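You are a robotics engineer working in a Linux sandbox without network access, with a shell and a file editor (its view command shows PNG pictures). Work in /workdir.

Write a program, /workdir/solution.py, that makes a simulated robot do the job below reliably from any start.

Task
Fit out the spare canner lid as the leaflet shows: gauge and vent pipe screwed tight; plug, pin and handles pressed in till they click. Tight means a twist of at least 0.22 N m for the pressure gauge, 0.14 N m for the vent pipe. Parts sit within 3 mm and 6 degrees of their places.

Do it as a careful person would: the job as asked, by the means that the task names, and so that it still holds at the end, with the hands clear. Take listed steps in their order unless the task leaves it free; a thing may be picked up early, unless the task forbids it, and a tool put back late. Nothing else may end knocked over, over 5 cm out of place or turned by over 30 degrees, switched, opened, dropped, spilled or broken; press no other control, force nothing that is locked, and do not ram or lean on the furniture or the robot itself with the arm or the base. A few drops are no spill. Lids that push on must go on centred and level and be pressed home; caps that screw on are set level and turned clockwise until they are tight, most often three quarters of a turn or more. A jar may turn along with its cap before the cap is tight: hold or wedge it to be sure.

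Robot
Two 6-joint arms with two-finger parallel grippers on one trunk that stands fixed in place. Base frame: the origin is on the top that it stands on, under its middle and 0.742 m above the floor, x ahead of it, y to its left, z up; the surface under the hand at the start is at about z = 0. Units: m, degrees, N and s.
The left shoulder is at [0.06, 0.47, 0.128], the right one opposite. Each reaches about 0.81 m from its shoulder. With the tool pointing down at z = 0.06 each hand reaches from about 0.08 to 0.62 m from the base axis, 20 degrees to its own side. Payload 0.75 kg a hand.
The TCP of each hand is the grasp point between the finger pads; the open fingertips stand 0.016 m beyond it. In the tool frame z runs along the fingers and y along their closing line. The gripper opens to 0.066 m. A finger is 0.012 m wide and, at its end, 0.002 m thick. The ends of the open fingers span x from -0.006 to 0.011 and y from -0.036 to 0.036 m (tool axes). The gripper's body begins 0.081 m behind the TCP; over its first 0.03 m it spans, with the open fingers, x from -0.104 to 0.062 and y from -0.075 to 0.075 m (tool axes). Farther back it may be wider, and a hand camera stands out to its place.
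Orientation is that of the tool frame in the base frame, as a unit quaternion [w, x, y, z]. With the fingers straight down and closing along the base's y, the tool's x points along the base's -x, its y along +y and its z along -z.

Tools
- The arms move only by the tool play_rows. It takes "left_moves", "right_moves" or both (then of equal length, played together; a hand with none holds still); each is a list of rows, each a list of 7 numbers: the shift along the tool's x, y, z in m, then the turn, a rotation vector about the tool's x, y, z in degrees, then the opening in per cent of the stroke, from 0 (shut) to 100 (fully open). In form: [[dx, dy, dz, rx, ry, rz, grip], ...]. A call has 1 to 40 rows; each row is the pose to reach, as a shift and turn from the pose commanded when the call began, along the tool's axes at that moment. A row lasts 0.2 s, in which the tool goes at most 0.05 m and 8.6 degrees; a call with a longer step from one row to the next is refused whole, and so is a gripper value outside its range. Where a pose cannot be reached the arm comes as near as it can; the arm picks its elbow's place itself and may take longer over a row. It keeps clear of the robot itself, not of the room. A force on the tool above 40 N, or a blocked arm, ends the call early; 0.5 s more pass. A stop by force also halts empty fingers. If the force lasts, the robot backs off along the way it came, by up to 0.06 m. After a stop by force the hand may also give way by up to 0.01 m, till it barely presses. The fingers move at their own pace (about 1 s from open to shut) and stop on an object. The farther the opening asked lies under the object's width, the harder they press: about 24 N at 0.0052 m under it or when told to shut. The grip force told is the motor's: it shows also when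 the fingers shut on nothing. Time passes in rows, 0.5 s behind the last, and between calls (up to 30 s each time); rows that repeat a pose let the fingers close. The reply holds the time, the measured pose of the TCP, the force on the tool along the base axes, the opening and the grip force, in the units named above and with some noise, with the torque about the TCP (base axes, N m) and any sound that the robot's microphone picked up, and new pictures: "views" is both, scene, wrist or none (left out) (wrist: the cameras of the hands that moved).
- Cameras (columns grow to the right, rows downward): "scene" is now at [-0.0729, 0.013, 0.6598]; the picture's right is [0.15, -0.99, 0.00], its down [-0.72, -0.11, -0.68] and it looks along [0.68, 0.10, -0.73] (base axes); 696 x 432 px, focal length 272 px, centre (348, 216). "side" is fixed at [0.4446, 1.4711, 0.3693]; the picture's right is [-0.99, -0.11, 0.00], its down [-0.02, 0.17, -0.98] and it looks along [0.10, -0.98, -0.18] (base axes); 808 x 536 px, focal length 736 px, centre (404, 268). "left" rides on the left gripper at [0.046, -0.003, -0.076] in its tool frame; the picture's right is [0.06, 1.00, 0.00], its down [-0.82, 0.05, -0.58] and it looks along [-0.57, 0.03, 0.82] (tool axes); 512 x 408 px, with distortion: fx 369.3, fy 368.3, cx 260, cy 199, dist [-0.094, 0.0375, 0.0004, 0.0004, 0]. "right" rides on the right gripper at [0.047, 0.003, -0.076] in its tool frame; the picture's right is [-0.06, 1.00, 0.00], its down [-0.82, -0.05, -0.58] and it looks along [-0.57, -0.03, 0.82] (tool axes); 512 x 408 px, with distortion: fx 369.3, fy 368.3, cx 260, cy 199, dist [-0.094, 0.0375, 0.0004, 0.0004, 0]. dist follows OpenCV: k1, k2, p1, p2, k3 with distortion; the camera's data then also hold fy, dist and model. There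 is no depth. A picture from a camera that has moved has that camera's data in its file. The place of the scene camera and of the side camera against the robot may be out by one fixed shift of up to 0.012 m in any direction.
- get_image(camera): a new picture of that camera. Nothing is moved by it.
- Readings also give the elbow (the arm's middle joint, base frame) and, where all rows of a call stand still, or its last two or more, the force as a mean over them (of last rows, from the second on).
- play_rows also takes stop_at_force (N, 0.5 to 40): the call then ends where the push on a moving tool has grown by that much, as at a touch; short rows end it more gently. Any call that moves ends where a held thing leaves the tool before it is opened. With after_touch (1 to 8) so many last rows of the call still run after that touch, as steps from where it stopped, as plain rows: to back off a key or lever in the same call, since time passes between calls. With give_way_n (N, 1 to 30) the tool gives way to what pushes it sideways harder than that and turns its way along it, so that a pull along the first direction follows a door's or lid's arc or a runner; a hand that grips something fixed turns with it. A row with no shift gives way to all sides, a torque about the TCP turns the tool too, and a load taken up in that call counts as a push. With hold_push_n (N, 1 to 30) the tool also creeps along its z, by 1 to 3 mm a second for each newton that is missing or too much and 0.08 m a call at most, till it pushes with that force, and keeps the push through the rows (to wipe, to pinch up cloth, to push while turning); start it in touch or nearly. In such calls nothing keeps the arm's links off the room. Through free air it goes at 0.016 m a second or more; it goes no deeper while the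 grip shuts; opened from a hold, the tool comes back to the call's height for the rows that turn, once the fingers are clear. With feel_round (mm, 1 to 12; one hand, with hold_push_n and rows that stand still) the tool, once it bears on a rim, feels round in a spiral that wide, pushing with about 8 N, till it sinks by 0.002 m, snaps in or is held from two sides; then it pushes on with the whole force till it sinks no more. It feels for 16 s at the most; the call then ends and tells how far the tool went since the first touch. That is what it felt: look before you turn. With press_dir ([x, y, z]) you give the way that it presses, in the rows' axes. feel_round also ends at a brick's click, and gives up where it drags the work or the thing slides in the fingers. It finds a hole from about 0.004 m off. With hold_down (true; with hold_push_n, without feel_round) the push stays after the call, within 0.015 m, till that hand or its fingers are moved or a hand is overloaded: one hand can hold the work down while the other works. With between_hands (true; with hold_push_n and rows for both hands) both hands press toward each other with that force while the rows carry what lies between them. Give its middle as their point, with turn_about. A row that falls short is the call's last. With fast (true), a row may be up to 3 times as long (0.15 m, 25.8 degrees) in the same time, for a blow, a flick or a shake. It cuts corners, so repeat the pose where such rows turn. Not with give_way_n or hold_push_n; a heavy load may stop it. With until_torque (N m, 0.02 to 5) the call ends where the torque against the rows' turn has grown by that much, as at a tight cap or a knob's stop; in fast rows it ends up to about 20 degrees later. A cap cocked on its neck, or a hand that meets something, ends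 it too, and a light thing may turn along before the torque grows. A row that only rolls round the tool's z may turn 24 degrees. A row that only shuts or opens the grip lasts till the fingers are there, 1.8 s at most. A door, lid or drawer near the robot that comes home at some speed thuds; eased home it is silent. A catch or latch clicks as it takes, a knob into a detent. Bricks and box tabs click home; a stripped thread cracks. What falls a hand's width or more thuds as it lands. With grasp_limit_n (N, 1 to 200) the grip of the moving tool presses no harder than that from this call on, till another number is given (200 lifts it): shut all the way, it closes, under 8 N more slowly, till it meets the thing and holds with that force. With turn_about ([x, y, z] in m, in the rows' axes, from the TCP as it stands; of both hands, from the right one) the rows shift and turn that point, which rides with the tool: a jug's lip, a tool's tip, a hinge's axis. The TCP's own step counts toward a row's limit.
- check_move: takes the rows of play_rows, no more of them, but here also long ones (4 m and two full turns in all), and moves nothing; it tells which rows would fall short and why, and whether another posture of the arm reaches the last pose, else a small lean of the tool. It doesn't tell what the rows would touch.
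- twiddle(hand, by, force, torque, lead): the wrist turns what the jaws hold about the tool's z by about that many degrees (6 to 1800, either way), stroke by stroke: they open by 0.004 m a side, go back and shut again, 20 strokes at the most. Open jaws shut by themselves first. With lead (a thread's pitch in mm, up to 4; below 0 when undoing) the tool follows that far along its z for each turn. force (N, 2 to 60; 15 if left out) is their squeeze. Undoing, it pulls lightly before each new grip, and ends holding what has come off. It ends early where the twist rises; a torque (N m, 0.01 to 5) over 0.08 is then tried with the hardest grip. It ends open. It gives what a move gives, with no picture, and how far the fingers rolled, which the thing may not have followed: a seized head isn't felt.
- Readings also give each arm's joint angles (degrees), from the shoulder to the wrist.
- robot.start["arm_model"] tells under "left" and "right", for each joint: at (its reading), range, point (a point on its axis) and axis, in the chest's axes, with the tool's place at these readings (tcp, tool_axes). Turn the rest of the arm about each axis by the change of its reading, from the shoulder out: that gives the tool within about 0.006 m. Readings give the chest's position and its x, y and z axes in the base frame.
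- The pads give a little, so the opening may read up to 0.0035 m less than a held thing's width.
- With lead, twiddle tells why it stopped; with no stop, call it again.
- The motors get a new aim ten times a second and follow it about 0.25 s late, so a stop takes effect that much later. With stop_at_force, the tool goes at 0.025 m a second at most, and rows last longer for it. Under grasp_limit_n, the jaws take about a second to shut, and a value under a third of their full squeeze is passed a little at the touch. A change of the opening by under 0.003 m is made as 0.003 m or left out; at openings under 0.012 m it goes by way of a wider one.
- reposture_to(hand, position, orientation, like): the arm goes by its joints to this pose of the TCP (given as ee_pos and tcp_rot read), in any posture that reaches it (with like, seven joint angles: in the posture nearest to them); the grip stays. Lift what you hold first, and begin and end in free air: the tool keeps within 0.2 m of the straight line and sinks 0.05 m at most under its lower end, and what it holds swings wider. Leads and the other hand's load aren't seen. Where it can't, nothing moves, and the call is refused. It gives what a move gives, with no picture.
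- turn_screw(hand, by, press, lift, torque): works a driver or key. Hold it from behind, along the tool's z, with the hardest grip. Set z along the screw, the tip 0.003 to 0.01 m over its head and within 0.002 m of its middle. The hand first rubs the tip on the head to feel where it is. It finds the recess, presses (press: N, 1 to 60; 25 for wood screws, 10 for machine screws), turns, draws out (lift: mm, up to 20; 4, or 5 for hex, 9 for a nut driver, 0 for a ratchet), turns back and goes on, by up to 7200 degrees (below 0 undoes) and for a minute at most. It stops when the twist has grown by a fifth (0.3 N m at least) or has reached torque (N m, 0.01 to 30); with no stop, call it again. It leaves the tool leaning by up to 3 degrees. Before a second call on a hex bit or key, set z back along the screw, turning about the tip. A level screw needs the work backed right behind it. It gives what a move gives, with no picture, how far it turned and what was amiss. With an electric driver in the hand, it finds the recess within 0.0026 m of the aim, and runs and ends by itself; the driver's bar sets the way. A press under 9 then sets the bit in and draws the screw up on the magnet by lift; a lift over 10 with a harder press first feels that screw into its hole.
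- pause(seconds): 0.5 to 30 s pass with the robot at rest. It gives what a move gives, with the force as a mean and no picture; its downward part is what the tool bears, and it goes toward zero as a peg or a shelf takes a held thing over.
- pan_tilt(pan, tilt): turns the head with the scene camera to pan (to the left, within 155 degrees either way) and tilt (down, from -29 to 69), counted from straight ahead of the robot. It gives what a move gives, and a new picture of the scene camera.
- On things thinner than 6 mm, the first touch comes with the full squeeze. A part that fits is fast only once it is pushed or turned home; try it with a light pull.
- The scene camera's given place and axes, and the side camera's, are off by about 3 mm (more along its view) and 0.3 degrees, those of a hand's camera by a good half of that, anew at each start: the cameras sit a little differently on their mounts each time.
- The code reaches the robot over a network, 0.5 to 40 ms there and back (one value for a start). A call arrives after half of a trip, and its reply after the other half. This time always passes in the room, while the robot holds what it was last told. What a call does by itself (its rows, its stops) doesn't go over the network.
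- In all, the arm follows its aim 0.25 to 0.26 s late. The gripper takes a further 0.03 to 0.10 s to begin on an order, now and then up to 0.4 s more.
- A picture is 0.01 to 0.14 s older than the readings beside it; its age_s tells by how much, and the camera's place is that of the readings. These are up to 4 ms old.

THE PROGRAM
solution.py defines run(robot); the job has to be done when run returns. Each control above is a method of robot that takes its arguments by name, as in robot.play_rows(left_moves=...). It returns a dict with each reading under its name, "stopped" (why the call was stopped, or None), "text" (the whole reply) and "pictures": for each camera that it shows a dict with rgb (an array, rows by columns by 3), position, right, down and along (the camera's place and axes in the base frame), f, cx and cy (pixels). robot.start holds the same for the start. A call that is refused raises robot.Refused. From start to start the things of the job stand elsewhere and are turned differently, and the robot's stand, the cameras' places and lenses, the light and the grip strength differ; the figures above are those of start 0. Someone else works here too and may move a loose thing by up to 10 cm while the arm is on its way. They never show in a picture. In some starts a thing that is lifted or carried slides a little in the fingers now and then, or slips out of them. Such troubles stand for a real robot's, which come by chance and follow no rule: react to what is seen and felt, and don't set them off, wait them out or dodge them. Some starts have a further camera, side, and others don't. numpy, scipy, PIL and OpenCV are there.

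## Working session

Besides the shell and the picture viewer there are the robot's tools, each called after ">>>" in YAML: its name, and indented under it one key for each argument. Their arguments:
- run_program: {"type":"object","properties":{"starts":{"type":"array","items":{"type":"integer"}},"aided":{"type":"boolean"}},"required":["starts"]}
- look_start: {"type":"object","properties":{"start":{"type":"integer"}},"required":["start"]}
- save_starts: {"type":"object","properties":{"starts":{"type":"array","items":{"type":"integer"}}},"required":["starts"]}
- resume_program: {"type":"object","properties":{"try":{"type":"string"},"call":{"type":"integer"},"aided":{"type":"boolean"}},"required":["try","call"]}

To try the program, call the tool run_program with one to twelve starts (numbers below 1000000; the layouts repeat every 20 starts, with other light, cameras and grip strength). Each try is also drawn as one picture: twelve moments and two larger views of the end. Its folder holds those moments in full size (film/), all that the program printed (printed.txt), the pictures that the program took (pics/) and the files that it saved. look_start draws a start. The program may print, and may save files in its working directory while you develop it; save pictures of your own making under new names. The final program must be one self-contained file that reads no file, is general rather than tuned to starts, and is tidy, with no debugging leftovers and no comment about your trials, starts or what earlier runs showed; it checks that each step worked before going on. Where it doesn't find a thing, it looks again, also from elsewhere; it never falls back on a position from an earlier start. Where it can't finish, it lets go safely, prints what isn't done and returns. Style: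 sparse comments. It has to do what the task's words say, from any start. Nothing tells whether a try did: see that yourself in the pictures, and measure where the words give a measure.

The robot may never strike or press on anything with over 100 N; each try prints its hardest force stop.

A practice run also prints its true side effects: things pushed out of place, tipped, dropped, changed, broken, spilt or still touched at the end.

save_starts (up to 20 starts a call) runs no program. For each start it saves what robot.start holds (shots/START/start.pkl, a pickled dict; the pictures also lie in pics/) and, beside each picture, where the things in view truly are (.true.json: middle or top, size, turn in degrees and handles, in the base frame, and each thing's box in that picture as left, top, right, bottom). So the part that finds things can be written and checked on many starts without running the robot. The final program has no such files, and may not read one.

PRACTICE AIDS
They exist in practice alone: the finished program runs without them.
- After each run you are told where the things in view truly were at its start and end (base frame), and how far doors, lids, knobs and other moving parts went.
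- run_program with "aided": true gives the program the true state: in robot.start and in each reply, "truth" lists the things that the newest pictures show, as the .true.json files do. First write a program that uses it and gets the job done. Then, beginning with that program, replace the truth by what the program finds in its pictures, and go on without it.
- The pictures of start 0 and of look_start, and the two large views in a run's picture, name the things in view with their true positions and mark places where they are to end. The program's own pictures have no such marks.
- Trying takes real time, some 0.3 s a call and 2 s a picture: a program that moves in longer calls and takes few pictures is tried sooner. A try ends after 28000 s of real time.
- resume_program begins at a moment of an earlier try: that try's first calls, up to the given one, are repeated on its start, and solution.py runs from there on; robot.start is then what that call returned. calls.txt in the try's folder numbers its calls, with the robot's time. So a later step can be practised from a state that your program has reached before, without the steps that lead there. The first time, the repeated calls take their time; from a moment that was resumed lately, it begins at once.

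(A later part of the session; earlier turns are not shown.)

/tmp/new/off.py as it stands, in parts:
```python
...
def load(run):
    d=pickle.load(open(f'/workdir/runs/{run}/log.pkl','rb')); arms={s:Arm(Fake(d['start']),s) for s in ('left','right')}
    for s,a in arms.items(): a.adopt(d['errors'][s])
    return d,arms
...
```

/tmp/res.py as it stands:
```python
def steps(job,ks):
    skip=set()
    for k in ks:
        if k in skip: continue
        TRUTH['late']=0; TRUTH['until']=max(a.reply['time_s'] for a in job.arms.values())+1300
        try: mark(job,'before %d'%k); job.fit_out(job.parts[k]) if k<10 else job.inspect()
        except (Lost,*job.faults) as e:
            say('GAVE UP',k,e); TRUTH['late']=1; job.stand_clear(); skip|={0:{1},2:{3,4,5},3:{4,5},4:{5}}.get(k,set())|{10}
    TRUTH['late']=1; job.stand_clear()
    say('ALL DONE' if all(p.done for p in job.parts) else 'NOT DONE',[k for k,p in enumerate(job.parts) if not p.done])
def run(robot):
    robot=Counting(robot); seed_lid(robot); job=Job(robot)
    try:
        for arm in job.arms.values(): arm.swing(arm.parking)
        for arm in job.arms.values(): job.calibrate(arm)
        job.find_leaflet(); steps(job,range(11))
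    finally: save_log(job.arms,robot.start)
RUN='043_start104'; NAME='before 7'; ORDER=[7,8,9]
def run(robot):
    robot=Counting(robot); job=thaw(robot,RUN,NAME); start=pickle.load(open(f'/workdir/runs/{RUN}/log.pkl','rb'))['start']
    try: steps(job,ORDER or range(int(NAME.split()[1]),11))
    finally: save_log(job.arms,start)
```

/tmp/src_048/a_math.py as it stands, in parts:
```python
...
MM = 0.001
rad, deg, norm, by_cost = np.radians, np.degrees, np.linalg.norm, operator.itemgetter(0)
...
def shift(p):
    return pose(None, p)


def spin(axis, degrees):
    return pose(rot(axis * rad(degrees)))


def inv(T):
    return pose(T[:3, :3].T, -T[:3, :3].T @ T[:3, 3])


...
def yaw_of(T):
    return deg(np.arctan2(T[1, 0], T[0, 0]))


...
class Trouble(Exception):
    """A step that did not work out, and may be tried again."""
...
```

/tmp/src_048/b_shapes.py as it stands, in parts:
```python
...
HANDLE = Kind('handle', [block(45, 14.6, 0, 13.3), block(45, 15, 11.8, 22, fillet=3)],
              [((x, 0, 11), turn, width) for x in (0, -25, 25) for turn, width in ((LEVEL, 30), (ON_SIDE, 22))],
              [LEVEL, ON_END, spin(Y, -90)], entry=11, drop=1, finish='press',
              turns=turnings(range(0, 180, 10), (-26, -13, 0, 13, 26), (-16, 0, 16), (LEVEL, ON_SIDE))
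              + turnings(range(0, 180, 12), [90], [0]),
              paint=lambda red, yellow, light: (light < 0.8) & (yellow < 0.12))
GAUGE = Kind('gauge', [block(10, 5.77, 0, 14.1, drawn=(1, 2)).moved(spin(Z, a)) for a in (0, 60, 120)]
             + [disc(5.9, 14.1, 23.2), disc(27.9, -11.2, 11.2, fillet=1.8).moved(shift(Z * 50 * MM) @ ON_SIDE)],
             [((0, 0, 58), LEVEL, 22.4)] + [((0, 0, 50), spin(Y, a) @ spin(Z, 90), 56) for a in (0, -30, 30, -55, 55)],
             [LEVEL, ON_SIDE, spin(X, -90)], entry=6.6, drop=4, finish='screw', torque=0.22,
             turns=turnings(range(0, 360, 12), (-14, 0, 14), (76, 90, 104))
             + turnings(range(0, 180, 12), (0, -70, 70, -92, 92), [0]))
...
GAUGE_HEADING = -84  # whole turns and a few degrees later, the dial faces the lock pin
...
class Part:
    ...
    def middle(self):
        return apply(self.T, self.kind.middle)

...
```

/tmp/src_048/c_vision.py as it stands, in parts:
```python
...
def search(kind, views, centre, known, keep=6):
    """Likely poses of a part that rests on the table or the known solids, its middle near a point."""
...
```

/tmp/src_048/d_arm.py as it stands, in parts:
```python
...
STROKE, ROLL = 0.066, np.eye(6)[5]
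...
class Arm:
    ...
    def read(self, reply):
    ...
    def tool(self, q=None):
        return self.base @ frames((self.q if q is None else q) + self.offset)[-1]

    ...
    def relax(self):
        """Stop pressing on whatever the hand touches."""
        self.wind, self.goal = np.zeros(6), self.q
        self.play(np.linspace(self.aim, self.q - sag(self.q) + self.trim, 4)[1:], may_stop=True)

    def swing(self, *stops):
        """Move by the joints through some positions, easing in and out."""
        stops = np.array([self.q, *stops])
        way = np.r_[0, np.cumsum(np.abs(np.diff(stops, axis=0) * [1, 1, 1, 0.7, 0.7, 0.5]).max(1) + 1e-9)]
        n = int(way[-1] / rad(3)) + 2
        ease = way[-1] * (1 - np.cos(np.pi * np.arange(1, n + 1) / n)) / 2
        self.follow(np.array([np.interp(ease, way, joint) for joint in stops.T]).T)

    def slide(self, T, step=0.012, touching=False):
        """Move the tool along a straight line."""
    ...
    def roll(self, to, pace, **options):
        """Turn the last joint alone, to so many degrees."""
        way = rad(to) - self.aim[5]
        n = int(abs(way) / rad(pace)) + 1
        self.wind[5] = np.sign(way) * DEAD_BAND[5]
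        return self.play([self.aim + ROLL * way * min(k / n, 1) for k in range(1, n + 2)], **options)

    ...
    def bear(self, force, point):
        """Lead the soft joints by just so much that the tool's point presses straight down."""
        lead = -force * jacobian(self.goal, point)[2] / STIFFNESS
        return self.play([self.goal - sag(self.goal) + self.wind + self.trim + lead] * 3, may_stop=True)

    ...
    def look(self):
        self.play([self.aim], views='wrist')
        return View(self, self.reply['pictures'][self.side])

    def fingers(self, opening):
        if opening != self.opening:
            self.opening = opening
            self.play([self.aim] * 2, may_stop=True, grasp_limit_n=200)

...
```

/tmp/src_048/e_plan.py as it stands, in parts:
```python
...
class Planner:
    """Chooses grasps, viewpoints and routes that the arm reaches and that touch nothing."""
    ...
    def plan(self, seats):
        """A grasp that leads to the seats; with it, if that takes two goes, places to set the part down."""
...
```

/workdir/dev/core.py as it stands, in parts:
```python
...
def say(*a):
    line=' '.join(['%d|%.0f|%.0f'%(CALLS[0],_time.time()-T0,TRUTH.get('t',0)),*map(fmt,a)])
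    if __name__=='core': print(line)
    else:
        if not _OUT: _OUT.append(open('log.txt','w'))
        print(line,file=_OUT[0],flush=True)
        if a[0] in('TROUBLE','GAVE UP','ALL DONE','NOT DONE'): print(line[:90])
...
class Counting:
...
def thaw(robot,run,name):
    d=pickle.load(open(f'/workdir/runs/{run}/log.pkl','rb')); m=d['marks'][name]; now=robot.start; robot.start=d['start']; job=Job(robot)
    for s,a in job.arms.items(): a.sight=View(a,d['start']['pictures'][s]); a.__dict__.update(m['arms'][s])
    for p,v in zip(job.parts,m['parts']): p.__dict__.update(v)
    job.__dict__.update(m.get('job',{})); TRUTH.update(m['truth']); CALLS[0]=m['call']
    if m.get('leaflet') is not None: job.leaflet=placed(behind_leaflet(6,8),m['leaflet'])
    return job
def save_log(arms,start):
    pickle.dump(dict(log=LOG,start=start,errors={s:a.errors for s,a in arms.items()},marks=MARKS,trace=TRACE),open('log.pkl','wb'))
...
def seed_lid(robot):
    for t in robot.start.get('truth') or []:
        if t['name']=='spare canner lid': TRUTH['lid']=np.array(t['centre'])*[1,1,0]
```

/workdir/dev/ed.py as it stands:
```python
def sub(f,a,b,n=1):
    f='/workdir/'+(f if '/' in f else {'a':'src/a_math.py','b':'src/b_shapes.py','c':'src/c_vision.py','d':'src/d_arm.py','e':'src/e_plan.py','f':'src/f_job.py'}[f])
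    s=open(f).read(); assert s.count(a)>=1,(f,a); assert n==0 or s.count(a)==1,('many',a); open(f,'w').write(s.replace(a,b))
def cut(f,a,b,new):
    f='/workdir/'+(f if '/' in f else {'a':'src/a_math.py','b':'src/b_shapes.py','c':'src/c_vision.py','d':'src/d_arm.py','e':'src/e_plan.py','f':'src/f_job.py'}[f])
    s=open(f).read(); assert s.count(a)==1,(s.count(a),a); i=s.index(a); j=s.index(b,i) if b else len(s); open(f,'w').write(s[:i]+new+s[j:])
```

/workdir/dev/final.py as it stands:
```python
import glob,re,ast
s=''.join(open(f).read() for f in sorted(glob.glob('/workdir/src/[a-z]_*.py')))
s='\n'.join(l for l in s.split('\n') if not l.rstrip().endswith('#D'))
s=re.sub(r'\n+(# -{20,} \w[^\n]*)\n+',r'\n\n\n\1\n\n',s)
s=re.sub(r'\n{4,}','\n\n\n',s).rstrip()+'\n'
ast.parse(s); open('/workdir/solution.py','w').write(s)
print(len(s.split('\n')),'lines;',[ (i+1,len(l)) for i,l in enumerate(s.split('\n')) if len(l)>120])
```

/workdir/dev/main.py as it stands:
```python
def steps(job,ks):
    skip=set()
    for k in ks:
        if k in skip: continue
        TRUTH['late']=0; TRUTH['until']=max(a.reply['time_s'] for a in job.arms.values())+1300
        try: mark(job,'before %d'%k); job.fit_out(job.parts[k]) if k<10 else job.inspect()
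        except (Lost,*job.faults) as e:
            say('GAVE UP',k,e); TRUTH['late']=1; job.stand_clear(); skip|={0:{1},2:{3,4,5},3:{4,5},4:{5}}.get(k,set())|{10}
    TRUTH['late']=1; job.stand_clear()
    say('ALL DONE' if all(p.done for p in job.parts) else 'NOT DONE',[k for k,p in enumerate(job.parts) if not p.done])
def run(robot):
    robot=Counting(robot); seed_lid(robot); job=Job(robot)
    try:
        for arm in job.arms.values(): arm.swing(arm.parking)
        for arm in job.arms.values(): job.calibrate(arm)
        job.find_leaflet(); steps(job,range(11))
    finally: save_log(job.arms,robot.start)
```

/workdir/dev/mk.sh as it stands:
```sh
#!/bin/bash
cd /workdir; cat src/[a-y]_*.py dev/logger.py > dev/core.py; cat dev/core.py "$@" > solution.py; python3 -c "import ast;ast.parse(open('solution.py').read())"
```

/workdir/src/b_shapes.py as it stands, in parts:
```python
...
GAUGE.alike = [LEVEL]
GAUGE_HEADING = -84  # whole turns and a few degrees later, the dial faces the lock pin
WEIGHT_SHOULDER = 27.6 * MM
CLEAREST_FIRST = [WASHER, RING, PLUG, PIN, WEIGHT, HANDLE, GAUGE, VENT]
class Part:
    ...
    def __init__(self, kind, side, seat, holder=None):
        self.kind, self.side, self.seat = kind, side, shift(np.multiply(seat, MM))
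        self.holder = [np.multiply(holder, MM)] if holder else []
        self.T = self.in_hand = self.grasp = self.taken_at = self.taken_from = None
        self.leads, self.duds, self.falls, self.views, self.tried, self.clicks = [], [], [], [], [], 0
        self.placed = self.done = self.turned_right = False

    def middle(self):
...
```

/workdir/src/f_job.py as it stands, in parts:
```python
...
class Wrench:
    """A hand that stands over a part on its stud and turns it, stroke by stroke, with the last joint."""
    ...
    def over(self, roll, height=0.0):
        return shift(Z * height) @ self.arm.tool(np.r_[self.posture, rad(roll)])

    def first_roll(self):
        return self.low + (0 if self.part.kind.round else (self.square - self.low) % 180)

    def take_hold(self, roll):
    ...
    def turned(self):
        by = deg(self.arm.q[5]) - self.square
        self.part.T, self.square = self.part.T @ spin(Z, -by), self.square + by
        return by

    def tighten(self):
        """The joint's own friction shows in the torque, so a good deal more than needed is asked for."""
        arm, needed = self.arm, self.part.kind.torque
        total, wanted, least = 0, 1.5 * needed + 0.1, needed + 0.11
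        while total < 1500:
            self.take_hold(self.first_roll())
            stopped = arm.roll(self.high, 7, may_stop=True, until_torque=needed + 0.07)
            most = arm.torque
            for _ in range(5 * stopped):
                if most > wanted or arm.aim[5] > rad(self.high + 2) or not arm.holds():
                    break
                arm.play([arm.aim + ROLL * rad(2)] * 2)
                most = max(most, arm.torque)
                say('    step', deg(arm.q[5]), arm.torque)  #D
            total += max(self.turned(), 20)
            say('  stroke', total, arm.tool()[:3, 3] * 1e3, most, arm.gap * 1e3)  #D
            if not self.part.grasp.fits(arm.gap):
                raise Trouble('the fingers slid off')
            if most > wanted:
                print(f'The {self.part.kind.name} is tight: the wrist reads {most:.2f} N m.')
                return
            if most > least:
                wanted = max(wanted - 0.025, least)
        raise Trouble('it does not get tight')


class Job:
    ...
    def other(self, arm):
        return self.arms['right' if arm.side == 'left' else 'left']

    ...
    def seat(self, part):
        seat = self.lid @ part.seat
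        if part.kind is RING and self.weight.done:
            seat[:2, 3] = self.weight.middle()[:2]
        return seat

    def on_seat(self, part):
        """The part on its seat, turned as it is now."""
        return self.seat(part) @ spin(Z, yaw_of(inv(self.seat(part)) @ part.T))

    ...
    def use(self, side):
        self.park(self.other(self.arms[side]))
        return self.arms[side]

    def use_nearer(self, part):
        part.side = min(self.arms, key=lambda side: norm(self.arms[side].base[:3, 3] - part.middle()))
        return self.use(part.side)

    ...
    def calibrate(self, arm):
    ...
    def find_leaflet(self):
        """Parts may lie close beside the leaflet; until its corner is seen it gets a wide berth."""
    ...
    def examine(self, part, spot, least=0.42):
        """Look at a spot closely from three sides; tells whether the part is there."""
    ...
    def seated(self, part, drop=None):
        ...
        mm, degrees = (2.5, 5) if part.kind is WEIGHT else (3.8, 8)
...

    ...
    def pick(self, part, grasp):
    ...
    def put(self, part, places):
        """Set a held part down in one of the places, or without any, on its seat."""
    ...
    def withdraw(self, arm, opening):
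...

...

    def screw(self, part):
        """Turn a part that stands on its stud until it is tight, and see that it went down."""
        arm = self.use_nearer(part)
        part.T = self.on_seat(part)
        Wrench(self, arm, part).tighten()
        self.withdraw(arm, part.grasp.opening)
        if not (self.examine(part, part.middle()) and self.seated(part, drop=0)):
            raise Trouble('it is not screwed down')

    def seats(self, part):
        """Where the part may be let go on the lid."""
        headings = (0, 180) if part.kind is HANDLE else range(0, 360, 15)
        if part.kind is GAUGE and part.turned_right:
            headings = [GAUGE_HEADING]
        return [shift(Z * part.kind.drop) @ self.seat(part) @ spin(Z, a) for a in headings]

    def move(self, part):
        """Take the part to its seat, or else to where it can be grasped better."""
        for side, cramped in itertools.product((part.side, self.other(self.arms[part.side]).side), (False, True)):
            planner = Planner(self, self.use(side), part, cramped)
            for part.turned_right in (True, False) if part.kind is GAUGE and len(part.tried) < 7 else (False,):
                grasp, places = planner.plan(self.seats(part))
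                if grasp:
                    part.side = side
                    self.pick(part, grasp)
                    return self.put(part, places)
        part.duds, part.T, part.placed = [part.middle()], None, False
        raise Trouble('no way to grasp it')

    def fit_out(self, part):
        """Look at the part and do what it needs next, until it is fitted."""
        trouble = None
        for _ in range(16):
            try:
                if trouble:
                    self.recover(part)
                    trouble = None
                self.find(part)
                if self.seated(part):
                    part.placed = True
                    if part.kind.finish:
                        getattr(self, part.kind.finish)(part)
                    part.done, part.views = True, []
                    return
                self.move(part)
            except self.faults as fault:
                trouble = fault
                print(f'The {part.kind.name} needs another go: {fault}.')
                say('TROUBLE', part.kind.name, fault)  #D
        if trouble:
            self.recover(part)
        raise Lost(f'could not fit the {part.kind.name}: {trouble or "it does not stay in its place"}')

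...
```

```bash
cd /workdir; cat > dev/hd.py <<'E'
import glob,re,sys
rows=[]
for f in sorted(sum((glob.glob(f'/workdir/runs/{p}*/log.txt') for p in sys.argv[1:]),[])):
    L=open(f).read().split('\n')
    a=[i for i,l in enumerate(L) if 'MARK before 1' in l and 'before 10' not in l]; b=[i for i,l in enumerate(L) if 'MARK before 2' in l]
    if not a or not b: continue
    L=L[a[0]:b[0]]; w=[i for i,l in enumerate(L) if ' window' in l]
    if not w: continue
    pre,post=L[:w[0]],L[w[0]:]
    st=[l.split(None,2)[2] for l in post if ' stroke' in l]
    to=[l.split(None,1)[1].strip() for l in pre if '  to ' in l or 'felt' in l][-1]
    off=[l.split(None,2)[2] for l in pre if ' off ' in l][-1]
    ex=[l for l in pre if 'examine gauge' in l][-1]; z=re.search(r'\(([^)]*)\) true-est \(([^)]*)\)',ex); zt=float(z[1].split()[2])+float(z[2].split()[2])
    rows.append((float(st[-1].split()[0]),f.split('/')[3],to,'| z %.0f'%zt,'|',st[0],'|',re.search(r'\(([^)]*)\)',st[1])[1]))
for r in sorted(rows): print('%.0f'%r[0],*r[1:])
E
python3 dev/hd.py 041 043 046 047 | cut -c1-190
```

```text
1085 043_start103 felt [-1.6 0.5 0.2 -0.1 1.5 -0.8] | z 103 | 188.81 (0.82 0.74 118.79) 0.11 21.20 | 0.61 -0.76 120.47
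1085 046_start124 to -3.00 [-0.7 -0.2 0.4 -0.0 0.4 -0.0] | z 103 | 201.22 (0.12 0.43 121.18) 0.09 21.40 | 0.31 0.00 119.44
1086 047_start133 to 0.70 [-0.4 0.5 0.5 0.1 0.2 -0.1] | z 103 | 207.21 (0.87 0.35 119.20) 0.11 21.40 | 0.66 -0.22 119.18
1086 047_start130 felt [-0.4 3.7 -0.3 2.1 1.9 0.1] | z 103 | 207.41 (0.01 -0.27 120.49) 0.12 21.30 | 0.10 -0.26 120.39
1086 047_start134 felt [-2.1 -0.4 0.4 0.6 1.7 -0.9] | z 103 | 194.35 (-0.09 1.44 120.80) 0.09 21.50 | -0.37 -0.35 120.03
1086 047_start136 to -3.00 [0.2 0.2 0.3 0.4 0.2 -0.1] | z 103 | 195.49 (0.61 1.16 117.80) 0.10 21.20 | 0.06 -0.63 122.29
1086 043_start104 felt [-4.6 1.0 -1.7 1.2 3.5 -2.2] | z 103 | 198.87 (0.45 0.99 121.26) 0.13 21.30 | 0.67 1.35 118.40
1086 043_start116 to 0.70 [0.8 -0.4 0.6 0.0 -0.2 -0.1] | z 103 | 194.87 (0.37 0.14 120.22) 0.08 21.40 | 0.55 0.65 118.95
1086 046_start120 felt [-0.8 0.1 -1.7 0.1 0.6 -0.0] | z 103 | 205.33 (-0.91 -1.13 120.62) 0.16 21.20 | -1.14 -2.40 121.98
1087 047_start125 to -3.00 [-0.2 0.9 -0.1 -0.0 0.3 -0.4] | z 103 | 325.63 (0.85 -0.99 119.81) 0.08 21.30 | -0.81 1.04 118.50
1087 047_start132 to 0.70 [-0.4 0.6 0.4 -0.1 0.0 0.1] | z 103 | 204.01 (0.06 -0.43 118.67) 0.09 21.20 | -0.23 -0.52 119.20
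1087 047_start138 felt [-1.5 0.2 -1.6 -0.0 1.0 -0.0] | z 103 | 196.21 (-0.30 -0.84 119.44) 0.08 21.30 | -0.23 -0.07 121.17
1087 047_start139 felt [0.3 -3.8 0.5 0.8 1.7 -0.8] | z 103 | 202.92 (-0.18 -1.24 119.46) 0.10 21.50 | -0.28 -1.94 119.97
1087 041_start81 felt [-1.3 -0.1 -0.4 0.9 2.2 -0.5] | z 103 | 195.95 (0.22 0.17 117.62) 0.12 21.40 | -0.13 -1.26 121.24
1087 047_start135 to 0.70 [-0.2 0.1 0.1 -0.1 0.1 -0.0] | z 103 | 210.07 (0.65 1.20 117.81) 0.11 21.30 | -0.47 -0.69 120.66
1087 043_start110 to -3.00 [0.2 0.3 0.4 0.2 -0.2 0.0] | z 103 | 207.71 (-0.27 0.08 120.61) 0.12 21.20 | -0.54 -1.65 121.82
1087 041_start87 felt [-0.8 1.0 -3.3 1.5 1.7 0.1] | z 103 | 204.59 (0.49 -0.27 120.61) 0.11 21.40 | -0.02 -1.58 120.90
1088 041_start85 to 4.40 [0.4 -1.3 0.6 -0.3 -0.2 0.1] | z 103 | 325.66 (0.98 -0.90 120.39) 0.10 21.40 | 0.05 0.29 120.00
1088 041_start82 felt [-1.5 0.1 -5.6 0.6 1.1 -0.6] | z 103 | 188.95 (-0.02 0.35 120.05) 0.09 21.50 | -0.13 0.41 120.76
1088 043_start119 to 0.70 [-0.3 -0.6 -1.1 0.1 0.0 0.5] | z 103 | 205.60 (0.36 -0.56 120.96) 0.08 21.30 | 0.46 -0.94 117.95
1088 041_start91 felt [0.5 1.1 0.1 2.0 3.2 0.1] | z 103 | 203.59 (0.22 -0.79 120.87) 0.11 21.30 | -0.09 -1.07 124.22
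1088 041_start90 felt [-1.9 0.5 -0.6 2.0 3.1 -0.3] | z 103 | 205.41 (-0.01 -0.31 121.54) 0.09 21.30 | 0.39 1.09 122.09
1088 043_start117 to -3.00 [-0.1 -0.1 0.6 0.4 0.2 0.0] | z 103 | 205.32 (1.39 -0.25 121.82) 0.10 21.20 | 0.70 -2.49 125.40
1089 043_start115 to 0.70 [0.2 -0.7 0.5 -0.5 0.3 0.2] | z 103 | 209.37 (-0.20 -0.67 121.11) 0.13 21.40 | -0.20 -0.75 122.16
1089 043_start118 felt [-1.0 0.6 -2.1 1.7 2.5 -0.6] | z 103 | 196.04 (-0.67 -1.95 119.77) 0.09 21.40 | -1.01 -3.13 121.57
1089 046_start131 to -3.00 [0.6 0.3 0.5 -0.1 -0.1 -0.0] | z 103 | 203.36 (-0.49 -1.91 123.06) 0.12 21.50 | -0.67 -1.89 124.04
1089 041_start89 felt [-1.5 5.2 -1.2 1.7 2.2 0.3] | z 103 | 199.03 (-0.32 -0.48 121.60) 0.10 21.30 | -0.45 -0.87 123.20
1089 043_start108 to 4.40 [0.6 -0.2 0.4 -0.1 -0.2 -0.2] | z 103 | 200.99 (-0.23 -1.52 124.45) 0.12 21.30 | -0.02 -0.82 123.18
1090 041_start96 to -3.00 [-0.2 -0.3 0.1 0.1 -0.0 -0.1] | z 103 | 195.79 (-0.66 -1.45 120.72) 0.09 21.30 | -0.47 -0.69 121.15
1090 046_start129 felt [-0.5 2.1 -0.7 1.2 0.9 -0.5] | z 103 | 198.46 (-0.01 0.15 117.80) 0.05 21.30 | -0.22 -0.58 121.12
1090 041_start94 to -3.00 [-0.3 1.0 0.9 0.1 0.0 -0.7] | z 103 | 195.15 (0.07 -0.67 121.86) 0.12 21.30 | 0.00 1.11 119.07
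1090 043_start109 felt [-1.7 0.1 -2.7 1.6 2.4 -0.3] | z 103 | 199.49 (-1.56 -3.66 122.54) 0.14 21.30 | -1.76 -3.97 120.14
1101 046_start127 to -3.00 [-0.0 0.2 0.5 0.1 0.1 0.0] | z 103 | 205.01 (0.05 0.04 120.98) 0.13 21.30 | -0.05 -0.86 120.90
1101 047_start128 to -3.00 [0.1 -0.4 0.2 -0.2 0.1 0.2] | z 103 | 201.67 (-0.32 -0.66 120.52) 0.10 21.40 | -0.65 -2.72 118.01
1102 046_start126 felt [-1.3 5.0 0.8 1.8 1.4 -0.2] | z 103 | 207.58 (-0.29 -0.70 120.96) 0.12 21.30 | -1.19 -4.08 119.69
1103 041_start86 to -3.00 [0.7 -0.5 2.2 0.2 -0.1 -0.3] | z 103 | 207.47 (-0.64 -2.36 122.43) 0.12 21.20 | -0.24 -0.94 120.23
1103 041_start92 to -3.00 [-0.3 -0.0 0.6 -0.0 0.1 -0.2] | z 103 | 204.16 (-0.69 -0.43 119.59) 0.06 21.20 | -1.29 -3.46 122.85
1104 043_start100 felt [-0.2 1.0 0.4 1.7 2.6 0.6] | z 103 | 206.80 (0.05 -0.27 120.38) 0.09 21.30 | -0.28 -1.62 122.93
1106 047_start137 to -3.00 [0.3 0.7 -0.6 -0.0 -0.1 0.4] | z 103 | 206.52 (0.56 0.10 118.30) 0.06 21.20 | 0.24 -0.58 124.52
1145 046_start121 to -3.00 [-1.0 0.6 -1.4 0.5 0.5 0.0] | z 103 | 196.48 (0.29 0.49 121.58) 0.12 21.50 | 0.30 -0.09 120.79
1236 041_start97 to -3.00 [0.0 -0.3 0.6 -0.0 0.1 0.2] | z 103 | 207.82 (-0.42 -0.94 121.56) 0.10 21.40 | -0.80 0.66 115.63
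1305 043_start113 to -3.00 [-0.7 1.2 0.2 0.3 0.9 -0.4] | z 103 | 206.25 (0.18 1.23 125.63) 0.07 21.20 | -0.24 -0.67 119.88
```

```bash
cd /workdir; cp solution.py /tmp/solution_048.py; cat dev/mkres.sh dev/res.py; grep -n "MARK before [12]$" runs/047_start128/log.txt runs/046_start127/log.txt runs/047_start137/log.txt runs/046_start126/log.txt runs/046_start121/log.txt; python3 - <<'E'
import pickle
d=pickle.load(open('/workdir/runs/046_start127/log.pkl','rb'))
print([t for t in d['start']['truth'] if 'gauge' in t['name']])
E
awk '/MARK before 1$/,/MARK before 2$/' runs/046_start127/log.txt | grep -v suspect | cut -c1-170 | tail -32
```

```text
#!/bin/bash
# mkres.sh run k [order]
cd /workdir; (cat dev/main.py; echo "RUN='$1'; NAME='before $2'; ORDER=[$3]"; cat dev/res.py) > /tmp/res.py; dev/mk.sh /tmp/res.py; grep "MARK before $2" runs/$1/log.txt
def run(robot):
    robot=Counting(robot); job=thaw(robot,RUN,NAME); start=pickle.load(open(f'/workdir/runs/{RUN}/log.pkl','rb'))['start']
    try: steps(job,ORDER or range(int(NAME.split()[1]),11))
    finally: save_log(job.arms,start)
runs/047_start128/log.txt:35:88|337|226 MARK before 1
runs/047_start128/log.txt:83:330|730|518 MARK before 2
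runs/046_start127/log.txt:52:130|454|346 MARK before 1
runs/046_start127/log.txt:125:357|1000|804 MARK before 2
runs/047_start137/log.txt:54:150|574|390 MARK before 1
runs/047_start137/log.txt:126:414|1481|889 MARK before 2
runs/046_start126/log.txt:31:94|291|234 MARK before 1
runs/046_start126/log.txt:103:318|899|698 MARK before 2
runs/046_start121/log.txt:38:90|320|248 MARK before 1
runs/046_start121/log.txt:112:535|980|731 MARK before 2
[{'name': 'gauge washer', 'centre': [0.445, -0.315, 0.022], 'size': [0.027, 0.027, 0.004], 'yaw': -90.0, 'tilt': 0, 'foot_top_z': [0.02, 0.024]}, {'name': 'pressure gauge', 'centre': [0.449, -0.377, 0.02], 'size': [0.056, 0.023, 0.078], 'yaw': -22.0, 'tilt': 104, 'foot_top_z': [-0.003, 0.043]}]
255|761|610 plan gauge -0.15 (1, 0, 13, 0) direct
257|770|622 pre 0.77 212 0.73 [-0.2 -0.0 0.4 -0.5 -0.2 0.1] [-0.3 -0.1 0.5 -0.3 -0.1 0.1]
260|773|626 at [0.7 0.2 0.3 -0.0 -0.1 0.1]
261|775|628 grip [1.2 -0.1 0.5 0.1 0.0 0.1] 52.80 56.00 29.50
264|782|632 held 0.80 349 [0.9 -0.0 0.6 0.0 0.2 0.0] 52.80 true-est (0.41 -0.03 0.05) tilt 0/0.3 yaw -87.0
266|788|636 held 0.81 348 [-0.1 -0.1 0.1 0.1 -0.1 0.0] 52.80 true-est (-0.79 -0.12 -0.52) tilt 1/0.7 yaw -84.0
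266|788|636 aside 0.71 356 (0.01 -0.12 0.00)
275|798|646   settled [-0.4 1.1 10.7 0.1 -0.2 0.1]
281|807|651   settled [-0.1 -0.1 8.6 0.0 0.2 -0.1]
282|808|652   to 4.40 [-0.5 0.4 6.5 0.1 0.3 0.1]
283|810|654   to 0.70 [-0.2 0.0 2.4 0.0 0.2 0.0]
284|813|655   to -3.00 [-0.0 0.2 0.5 0.1 0.1 0.0]
293|830|674 lid (0.73) 613 [-0.0 -0.4 0.0 -0.0 0.0 0.0] true (0 0) 0
293|831|674 examine gauge 3 (0.79) (-0.11 0.09 103.51) true-est (0.11 -0.09 -0.51) tilt 0/0.2 yaw -84.0
293|831|674 dial -1 0.36 0.09 89.52071
293|831|674 dial 1 0.42 0.00 104.29682
293|831|674 off [-0.0 0.4 4.2 -0.0 -0.2 -84.1] 0.21
293|831|674 window -168 168
299|855|691   stroke 205.01 (0.05 0.04 120.98) 0.13 21.30
307|877|707   stroke 384.57 (-0.05 -0.86 120.90) 0.13 21.30
316|901|725   stroke 564.83 (0.15 0.15 120.10) 0.07 21.30
327|929|746   stroke 744.40 (-0.26 -1.46 119.39) 0.14 21.30
337|953|766   stroke 924.89 (0.04 -0.57 120.78) 0.11 21.30
347|978|784   STOPPED stopped in row 27 (right hand): the torque grew by the amount asked; the commanded pose is now the measured one
348|980|785     step 162.43 0.20
349|982|786     step 163.96 0.50
349|982|786   stroke 1101.28 (-0.16 -0.66 119.69) 0.50 21.30
357|999|804 lid (0.72) 766 [-0.1 -0.9 0.0 -0.0 -0.0 -0.0] true (0 -1) 0
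357|1000|804 examine gauge 3 (0.80) (0.09 -0.38 98.33) true-est (-0.09 -0.62 0.67) tilt 0/0.2 yaw -106.0
357|1000|804 dial -1 0.67 0.15 160.82759
357|1000|804 off [0.3 0.4 -1.0 0.1 -0.2 -105.5] 0.21
357|1000|804 MARK before 2
```

```bash
cd /workdir; cat > dev/hx.py <<'E'
def gyaw(arm):
    arm.look(); return [(t['yaw'],t['centre'][2],t['tilt']) for t in arm.reply.get('truth') or [] if t['name']=='pressure gauge']
def undo(w,by):
    arm=w.arm
    while by>1:
        w.take_hold(w.high-(w.high-w.square)%180)
        arm.roll(max(w.low,deg(arm.q[5])-by),10); by+=w.turned()
        if deg(arm.q[5])>w.low+4: break
    return by
def run(robot):
    robot=Counting(robot); job=thaw(robot,RUN,'before 2'); start=pickle.load(open(f'/workdir/runs/{RUN}/log.pkl','rb'))['start']; TRUTH['until']=1e9
    p=job.parts[1]; p.done=False
    try:
        for to,how in VARIANTS:
            arm=job.use_nearer(p); p.T=job.on_seat(p); y0=yaw_of(p.T); w=Wrench(job,arm,p)
            left=undo(w,1080+(to-y0+60)%360-60); a=gyaw(arm)
            if how=='direct': arm.roll(min(w.high,deg(arm.q[5])+60),7); w.turned()
            if how=='slow': arm.roll(min(w.high,deg(arm.q[5])+40),2); w.turned()
            if how=='lift':
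                T=arm.tool(); arm.slide(shift(Z*.004)@T,step=.002); arm.slide(shift(-Z*.001)@T,step=.002); arm.relax(); arm.roll(min(w.high,deg(arm.q[5])+60),7); w.turned()
            if how=='rest': arm.fingers(STROKE); robot.pause(seconds=3)
            w.tighten(); job.withdraw(arm,STROKE); b=gyaw(arm); job.examine(p,p.middle())
            print('from %.0f to %d %s left %.1f'%(y0,to,how,left),a,'->',b,'%.1f'%yaw_of(p.T))
    finally: save_log(job.arms,start)
E
(echo "RUN='047_start128'; VARIANTS=[(-84,'rest'),(-60,'direct'),(-50,'rest'),(-40,'slow'),(-30,'lift')]"; cat dev/hx.py) > /tmp/hx.py; dev/mk.sh /tmp/hx.py
```

```text
(no output)
```

>>> resume_program:
  try: "047_start128"
  call: 330
  aided: true

```text
start 128: the program ran to its end; ended at 1729 s after 647 calls; force stops 0; side effects: none; picture: runs/049_start128/film.png
truly, at the start (base frame, m): gauge washer middle [0.445, -0.315, 0.022], turned -90.0 degrees; regulator weight middle [0.468, 0.404, 0.015], turned -157.0 degrees; weight ring middle [0.37, 0.23, 0.024], turned -90.0 degrees; weight ring middle [0.37, 0.315, 0.024], turned -90.0 degrees; pressure gauge middle [0.541, -0.097, 0.016], turned -32.0 degrees; vent pipe middle [0.241, 0.213, 0.026], turned 107.0 degrees; safety plug middle [0.532, -0.241, 0.01], turned -45.0 degrees; lock pin middle [0.477, -0.358, 0.02], turned -141.0 degrees; lid handle middle [0.237, 0.387, 0.015], turned -135.0 degrees; lid handle middle [0.282, -0.379, 0.02], turned 176.0 degrees; spare canner lid middle [0.345, -0.005, 0.042], turned -90.0 degrees; canner board middle [0.355, -0.005, 0.016], turned -90.0 degrees; canner leaflet middle [0.636, 0.232, 0.133], turned -90.0 degrees
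truly, at the end (base frame, m): gauge washer middle [0.343, -0.006, 0.058], turned -54.0 degrees; regulator weight middle [0.468, 0.404, 0.015], turned -157.0 degrees; weight ring middle [0.37, 0.23, 0.024], turned -90.0 degrees; weight ring middle [0.37, 0.315, 0.024], turned -90.0 degrees; pressure gauge middle [0.344, -0.006, 0.099], turned -36.0 degrees; vent pipe middle [0.241, 0.214, 0.026], turned 107.0 degrees; safety plug middle [0.532, -0.241, 0.01], turned -45.0 degrees; lock pin middle [0.49, -0.328, 0.02], turned 99.0 degrees; lid handle middle [0.237, 0.387, 0.015], turned -135.0 degrees; lid handle middle [0.282, -0.38, 0.02], turned 177.0 degrees; spare canner lid middle [0.344, -0.006, 0.042], turned -91.0 degrees; canner board middle [0.355, -0.005, 0.016], turned -90.0 degrees; canner leaflet middle [0.636, 0.232, 0.133], turned -90.0 degrees
The gauge is tight: the wrist reads 0.49 N m.
from -103 to -84 rest left 0.1 [(-85.0, 0.105, 0)] -> [(-103.0, 0.099, 0)] -103.5
The gauge is tight: the wrist reads 0.47 N m.
from -104 to -60 direct left 0.1 [(-60.0, 0.104, 0)] -> [(-114.0, 0.099, 0)] -113.9
The gauge is tight: the wrist reads 0.69 N m.
from -114 to -50 rest left 0.2 [(-50.0, 0.105, 1)] -> [(-72.0, 0.099, 0)] -72.0
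The gauge is tight: the wrist reads 0.45 N m.
from -72 to -40 slow left 0.1 [(-41.0, 0.104, 0)] -> [(-87.0, 0.099, 0)] -87.5
The gauge is tight: the wrist reads 0.49 N m.
from -87 to -30 lift left 0.3 [(-30.0, 0.105, 0)] -> [(-36.0, 0.099, 0)] -36.0
```

```bash
cd /workdir; python3 - <<'E'
s=open('dev/hx.py').read()
i=s.index("            if how=='direct'"); j=s.index("            w.tighten()")
s=s[:i]+"""            T=arm.tool(); up,down=how
            if up: arm.slide(shift(Z*up*MM)@T,step=.002); a+=gyaw(arm)
            arm.slide(shift(-Z*down*MM)@T,step=.002); F=arm.force[2]; arm.relax(); a+=gyaw(arm)+[F]; arm.roll(min(w.high,deg(arm.q[5])+60),7); w.turned()
"""+s[j:]
s=s.replace("w.take_hold(w.high-(w.high-w.square)%180)","w.take_hold(min(w.low+by+(w.square-w.low-by)%180,w.high-(w.high-w.square)%180))").replace("1080+(to-y0+60)%360-60","1096+(to-y0-16)%360")
open('dev/hx.py','w').write(s)
E
(echo "RUN='047_start128'; VARIANTS=[(-84,(0,4)),(-60,(0,4)),(-40,(2,4)),(-10,(4,4)),(15,(0,6)),(40,(3,3))]"; cat dev/hx.py) > /tmp/hx.py; dev/mk.sh /tmp/hx.py
```

```text
(no output)
```

>>> resume_program:
  try: "047_start128"
  call: 330
  aided: true

```text
start 128: the program ran to its end; ended at 2004 s after 805 calls; force stops 0; side effects: none; picture: runs/050_start128/film.png
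truly, at the start (base frame, m): gauge washer middle [0.445, -0.315, 0.022], turned -90.0 degrees; regulator weight middle [0.468, 0.404, 0.015], turned -157.0 degrees; weight ring middle [0.37, 0.23, 0.024], turned -90.0 degrees; weight ring middle [0.37, 0.315, 0.024], turned -90.0 degrees; pressure gauge middle [0.541, -0.097, 0.016], turned -32.0 degrees; vent pipe middle [0.241, 0.213, 0.026], turned 107.0 degrees; safety plug middle [0.532, -0.241, 0.01], turned -45.0 degrees; lock pin middle [0.477, -0.358, 0.02], turned -141.0 degrees; lid handle middle [0.237, 0.387, 0.015], turned -135.0 degrees; lid handle middle [0.282, -0.379, 0.02], turned 176.0 degrees; spare canner lid middle [0.345, -0.005, 0.042], turned -90.0 degrees; canner board middle [0.355, -0.005, 0.016], turned -90.0 degrees; canner leaflet middle [0.636, 0.232, 0.133], turned -90.0 degrees
truly, at the end (base frame, m): gauge washer middle [0.342, -0.008, 0.058], turned -54.0 degrees; regulator weight middle [0.468, 0.404, 0.015], turned -157.0 degrees; weight ring middle [0.37, 0.23, 0.024], turned -90.0 degrees; weight ring middle [0.37, 0.315, 0.024], turned -90.0 degrees; pressure gauge middle [0.343, -0.008, 0.099], turned 33.0 degrees; vent pipe middle [0.241, 0.214, 0.026], turned 107.0 degrees; safety plug middle [0.532, -0.241, 0.01], turned -45.0 degrees; lock pin middle [0.49, -0.328, 0.02], turned 99.0 degrees; lid handle middle [0.237, 0.387, 0.015], turned -135.0 degrees; lid handle middle [0.282, -0.381, 0.02], turned 177.0 degrees; spare canner lid middle [0.343, -0.008, 0.042], turned -90.0 degrees; canner board middle [0.355, -0.005, 0.016], turned -90.0 degrees; canner leaflet middle [0.636, 0.232, 0.133], turned -90.0 degrees
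The gauge is tight: the wrist reads 0.63 N m.
from -103 to -84 (0, 4) left -0.2 [(-83.0, 0.104, 0), (-83.0, 0.107, 0), np.float64(4.6)] -> [(-148.0, 0.099, 0)] -147.3
The gauge is tight: the wrist reads 0.63 N m.
from -147 to -60 (0, 4) left 0.1 [(-60.0, 0.104, 1), (-60.0, 0.105, 1), np.float64(3.5)] -> [(-127.0, 0.099, 0)] -127.1
The gauge is tight: the wrist reads 0.44 N m.
from -127 to -40 (2, 4) left 0.2 [(-40.0, 0.105, 0), (-40.0, 0.106, 0), (-40.0, 0.104, 0), np.float64(4.9)] -> [(-64.0, 0.099, 0)] -63.7
The gauge is tight: the wrist reads 0.70 N m.
from -64 to -10 (4, 4) left 0.4 [(-10.0, 0.104, 0), (-10.0, 0.107, 0), (-10.0, 0.104, 0), np.float64(-1.2)] -> [(-92.0, 0.099, 0)] -92.2
The gauge is tight: the wrist reads 0.46 N m.
from -92 to 15 (0, 6) left 0.2 [(14.0, 0.105, 0), (15.0, 0.104, 0), np.float64(0.6)] -> [(-8.0, 0.099, 0)] -7.9
The gauge is tight: the wrist reads 0.65 N m.
from -8 to 40 (3, 3) left -0.0 [(40.0, 0.104, 0), (41.0, 0.111, 0), (40.0, 0.103, 0), np.float64(8.8)] -> [(33.0, 0.099, 0)] 32.8
```

```bash
cd /workdir; PYTHONPATH=dev python3 - <<'E'
from ed import *
sub('f',"""            self.take_hold(self.first_roll())
            stopped =""","""            self.take_hold(self.first_roll())
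            if not total and self.part.kind is GAUGE:
                arm.slide(shift(-Z * 2 * MM) @ arm.tool(), step=0.001, touching=True)
                arm.bear(6, np.zeros(3))
                say('  bear', arm.tool()[:3, 3] * 1e3, arm.force)  #D
            stopped =""")
s=open('dev/hx.py').read()
i=s.index("            T=arm.tool(); up,down=how"); j=s.index("            w.tighten()")
s=s[:i]+"""            arm.fingers(STROKE); arm.slide(w.over(deg(arm.q[5]),.022),step=.006); a+=gyaw(arm)
"""+s[j:]
open('dev/hx.py','w').write(s)
E
(echo "RUN='047_start128'; VARIANTS=[(a,0) for a in (-84,-70,-50,-30,-10,10,30,50)]"; cat dev/hx.py) > /tmp/hx.py; dev/mk.sh /tmp/hx.py
```

```text
(no output)
```

>>> resume_program:
  try: "047_start128"
  call: 330
  aided: true

```text
start 128: the program ran to its end; ended at 2424 s after 1017 calls; force stops 0; side effects: none; picture: runs/051_start128/film.png
truly, at the start (base frame, m): gauge washer middle [0.445, -0.315, 0.022], turned -90.0 degrees; regulator weight middle [0.468, 0.404, 0.015], turned -157.0 degrees; weight ring middle [0.37, 0.23, 0.024], turned -90.0 degrees; weight ring middle [0.37, 0.315, 0.024], turned -90.0 degrees; pressure gauge middle [0.541, -0.097, 0.016], turned -32.0 degrees; vent pipe middle [0.241, 0.213, 0.026], turned 107.0 degrees; safety plug middle [0.532, -0.241, 0.01], turned -45.0 degrees; lock pin middle [0.477, -0.358, 0.02], turned -141.0 degrees; lid handle middle [0.237, 0.387, 0.015], turned -135.0 degrees; lid handle middle [0.282, -0.379, 0.02], turned 176.0 degrees; spare canner lid middle [0.345, -0.005, 0.042], turned -90.0 degrees; canner board middle [0.355, -0.005, 0.016], turned -90.0 degrees; canner leaflet middle [0.636, 0.232, 0.133], turned -90.0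 degrees
truly, at the end (base frame, m): gauge washer middle [0.342, -0.008, 0.058], turned -54.0 degrees; regulator weight middle [0.468, 0.404, 0.015], turned -157.0 degrees; weight ring middle [0.37, 0.23, 0.024], turned -90.0 degrees; weight ring middle [0.37, 0.315, 0.024], turned -90.0 degrees; pressure gauge middle [0.342, -0.007, 0.099], turned 28.0 degrees; vent pipe middle [0.241, 0.214, 0.026], turned 107.0 degrees; safety plug middle [0.532, -0.241, 0.01], turned -45.0 degrees; lock pin middle [0.489, -0.328, 0.02], turned 99.0 degrees; lid handle middle [0.237, 0.387, 0.015], turned -135.0 degrees; lid handle middle [0.282, -0.381, 0.02], turned 178.0 degrees; spare canner lid middle [0.342, -0.007, 0.042], turned -90.0 degrees; canner board middle [0.355, -0.005, 0.016], turned -90.0 degrees; canner leaflet middle [0.636, 0.232, 0.133], turned -90.0 degrees
The gauge is tight: the wrist reads 0.53 N m.
from -103 to -84 0 left 0.1 [(-83.0, 0.104, 0), (-84.0, 0.103, 0)] -> [(-103.0, 0.099, 0)] -103.1
The gauge is tight: the wrist reads 0.66 N m.
from -103 to -70 0 left -0.0 [(-70.0, 0.104, 0), (-70.0, 0.103, 0)] -> [(-92.0, 0.099, 0)] -92.4
The gauge is tight: the wrist reads 0.51 N m.
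from -92 to -50 0 left 0.3 [(-50.0, 0.104, 0), (-50.0, 0.103, 0)] -> [(-73.0, 0.099, 0)] -72.7
The gauge is tight: the wrist reads 0.51 N m.
from -73 to -30 0 left 0.2 [(-30.0, 0.104, 0), (-30.0, 0.103, 0)] -> [(-52.0, 0.099, 0)] -52.5
The gauge is tight: the wrist reads 0.66 N m.
from -52 to -10 0 left 0.0 [(-10.0, 0.104, 0), (-10.0, 0.103, 0)] -> [(-32.0, 0.099, 0)] -31.9
The gauge is tight: the wrist reads 0.63 N m.
from -32 to 10 0 left 0.3 [(10.0, 0.104, 0), (10.0, 0.103, 0)] -> [(-13.0, 0.099, 0)] -12.6
The gauge is tight: the wrist reads 0.52 N m.
from -13 to 30 0 left 0.3 [(29.0, 0.104, 0), (29.0, 0.103, 0)] -> [(7.0, 0.099, 0)] 6.3
The gauge is tight: the wrist reads 0.63 N m.
from 6 to 50 0 left 0.5 [(50.0, 0.105, 0), (51.0, 0.103, 0)] -> [(28.0, 0.099, 0)] 28.0
```

```bash
cd /workdir; PYTHONPATH=dev python3 - <<'E'
from ed import *
sub('b',"GAUGE_HEADING = -84  # whole turns and a few degrees later, the dial faces the lock pin\n",
"GAUGE_HEADING = -90  # the dial faces the lock pin\nTHREAD_TURNS, THREAD_EXTRA = 3, 22  # from loose on its stud to tight: whole turns and degrees\n")
sub('b',"""        self.leads, self.duds, self.falls, self.views, self.tried, self.clicks = [], [], [], [], [], 0
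        self.placed = self.done = self.turned_right = False
""","""        self.leads, self.duds, self.falls, self.views, self.tried = [], [], [], [], []
        self.clicks = self.times_screwed = 0
        self.placed = self.done = False
""")
sub('f',"""    def tighten(self):
""","""    def undo(self, by):
        while by > 2:
            self.take_hold(self.high - (self.high - self.square) % 180)
            self.arm.roll(max(self.low, self.square - by), 10)
            turned = -self.turned()
            if turned < min(by, 20) / 2:
                raise Trouble('it does not turn back')
            by -= turned

    def tighten(self):
""")
cut('f',"    def screw(self, part):","    def fit_out(self, part):",'''    def screw(self, part):
        """Screw a part tight and see that it went down. The gauge is first turned back, so that it ends facing right."""
        arm = self.use_nearer(part)
        part.T = self.on_seat(part)
        wrench = Wrench(self, arm, part)
        if part.kind is GAUGE and part.times_screwed < 4:
            off_thread = 30 + 360 * THREAD_TURNS * (part.times_screwed > 0)
            wrench.undo(off_thread + (THREAD_EXTRA - self.dial_error(part) - off_thread) % 360)
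        part.times_screwed += 1
        wrench.tighten()
        self.withdraw(arm, part.grasp.opening)
        if not (self.examine(part, part.middle()) and self.seated(part, drop=0)):
            raise Trouble('it is not screwed down')
        if part.kind is GAUGE and abs(self.dial_error(part)) > 4.5:
            if part.times_screwed < 4:
                raise Trouble('the dial faces the wrong way')
            print(f'The dial of the gauge stays {abs(self.dial_error(part)):.0f} degrees off its heading.')

    def dial_error(self, part):
        return yaw_of(inv(self.seat(part) @ spin(Z, GAUGE_HEADING)) @ part.T)

    def seats(self, part):
        """Where the part may be let go on the lid."""
        headings = (0, 180) if part.kind is HANDLE else range(0, 360, 15)
        return [shift(Z * part.kind.drop) @ self.seat(part) @ spin(Z, a) for a in headings]

    def move(self, part):
        """Take the part to its seat, or else to where it can be grasped better."""
        for side, cramped in itertools.product((part.side, self.other(self.arms[part.side]).side), (False, True)):
            grasp, places = Planner(self, self.use(side), part, cramped).plan(self.seats(part))
            if grasp:
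                part.side = side
                self.pick(part, grasp)
                return self.put(part, places)
        part.duds, part.T, part.placed = [part.middle()], None, False
        raise Trouble('no way to grasp it')

''')
sub('f','"""Screw a part tight and see that it went down. The gauge is first turned back, so that it ends facing right."""','"""Screw a part tight and check it. The gauge is first turned back, so that its dial ends facing right."""')
E
python3 dev/final.py; grep -n "turned_right" src/*.py
cat > /tmp/g.py <<'E'
def run(robot):
    robot=Counting(robot); seed_lid(robot); job=Job(robot)
    try:
        for arm in job.arms.values(): arm.swing(arm.parking)
        for arm in job.arms.values(): job.calibrate(arm)
        job.find_leaflet(); steps(job,range(2))
    finally: save_log(job.arms,robot.start)
E
cd dev; ./mk.sh dev/main.py; grep -n "^runs\|^def setup" -A6 p1.py | head -30
```

```text
1852 lines; []
```

```bash
cd /workdir; dev/mk.sh dev/main.py /tmp/g.py; cp -r src /tmp/src_052; tail -8 solution.py
```

```text
    finally: save_log(job.arms,robot.start)
def run(robot):
    robot=Counting(robot); seed_lid(robot); job=Job(robot)
    try:
        for arm in job.arms.values(): arm.swing(arm.parking)
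        for arm in job.arms.values(): job.calibrate(arm)
        job.find_leaflet(); steps(job,range(2))
    finally: save_log(job.arms,robot.start)
```

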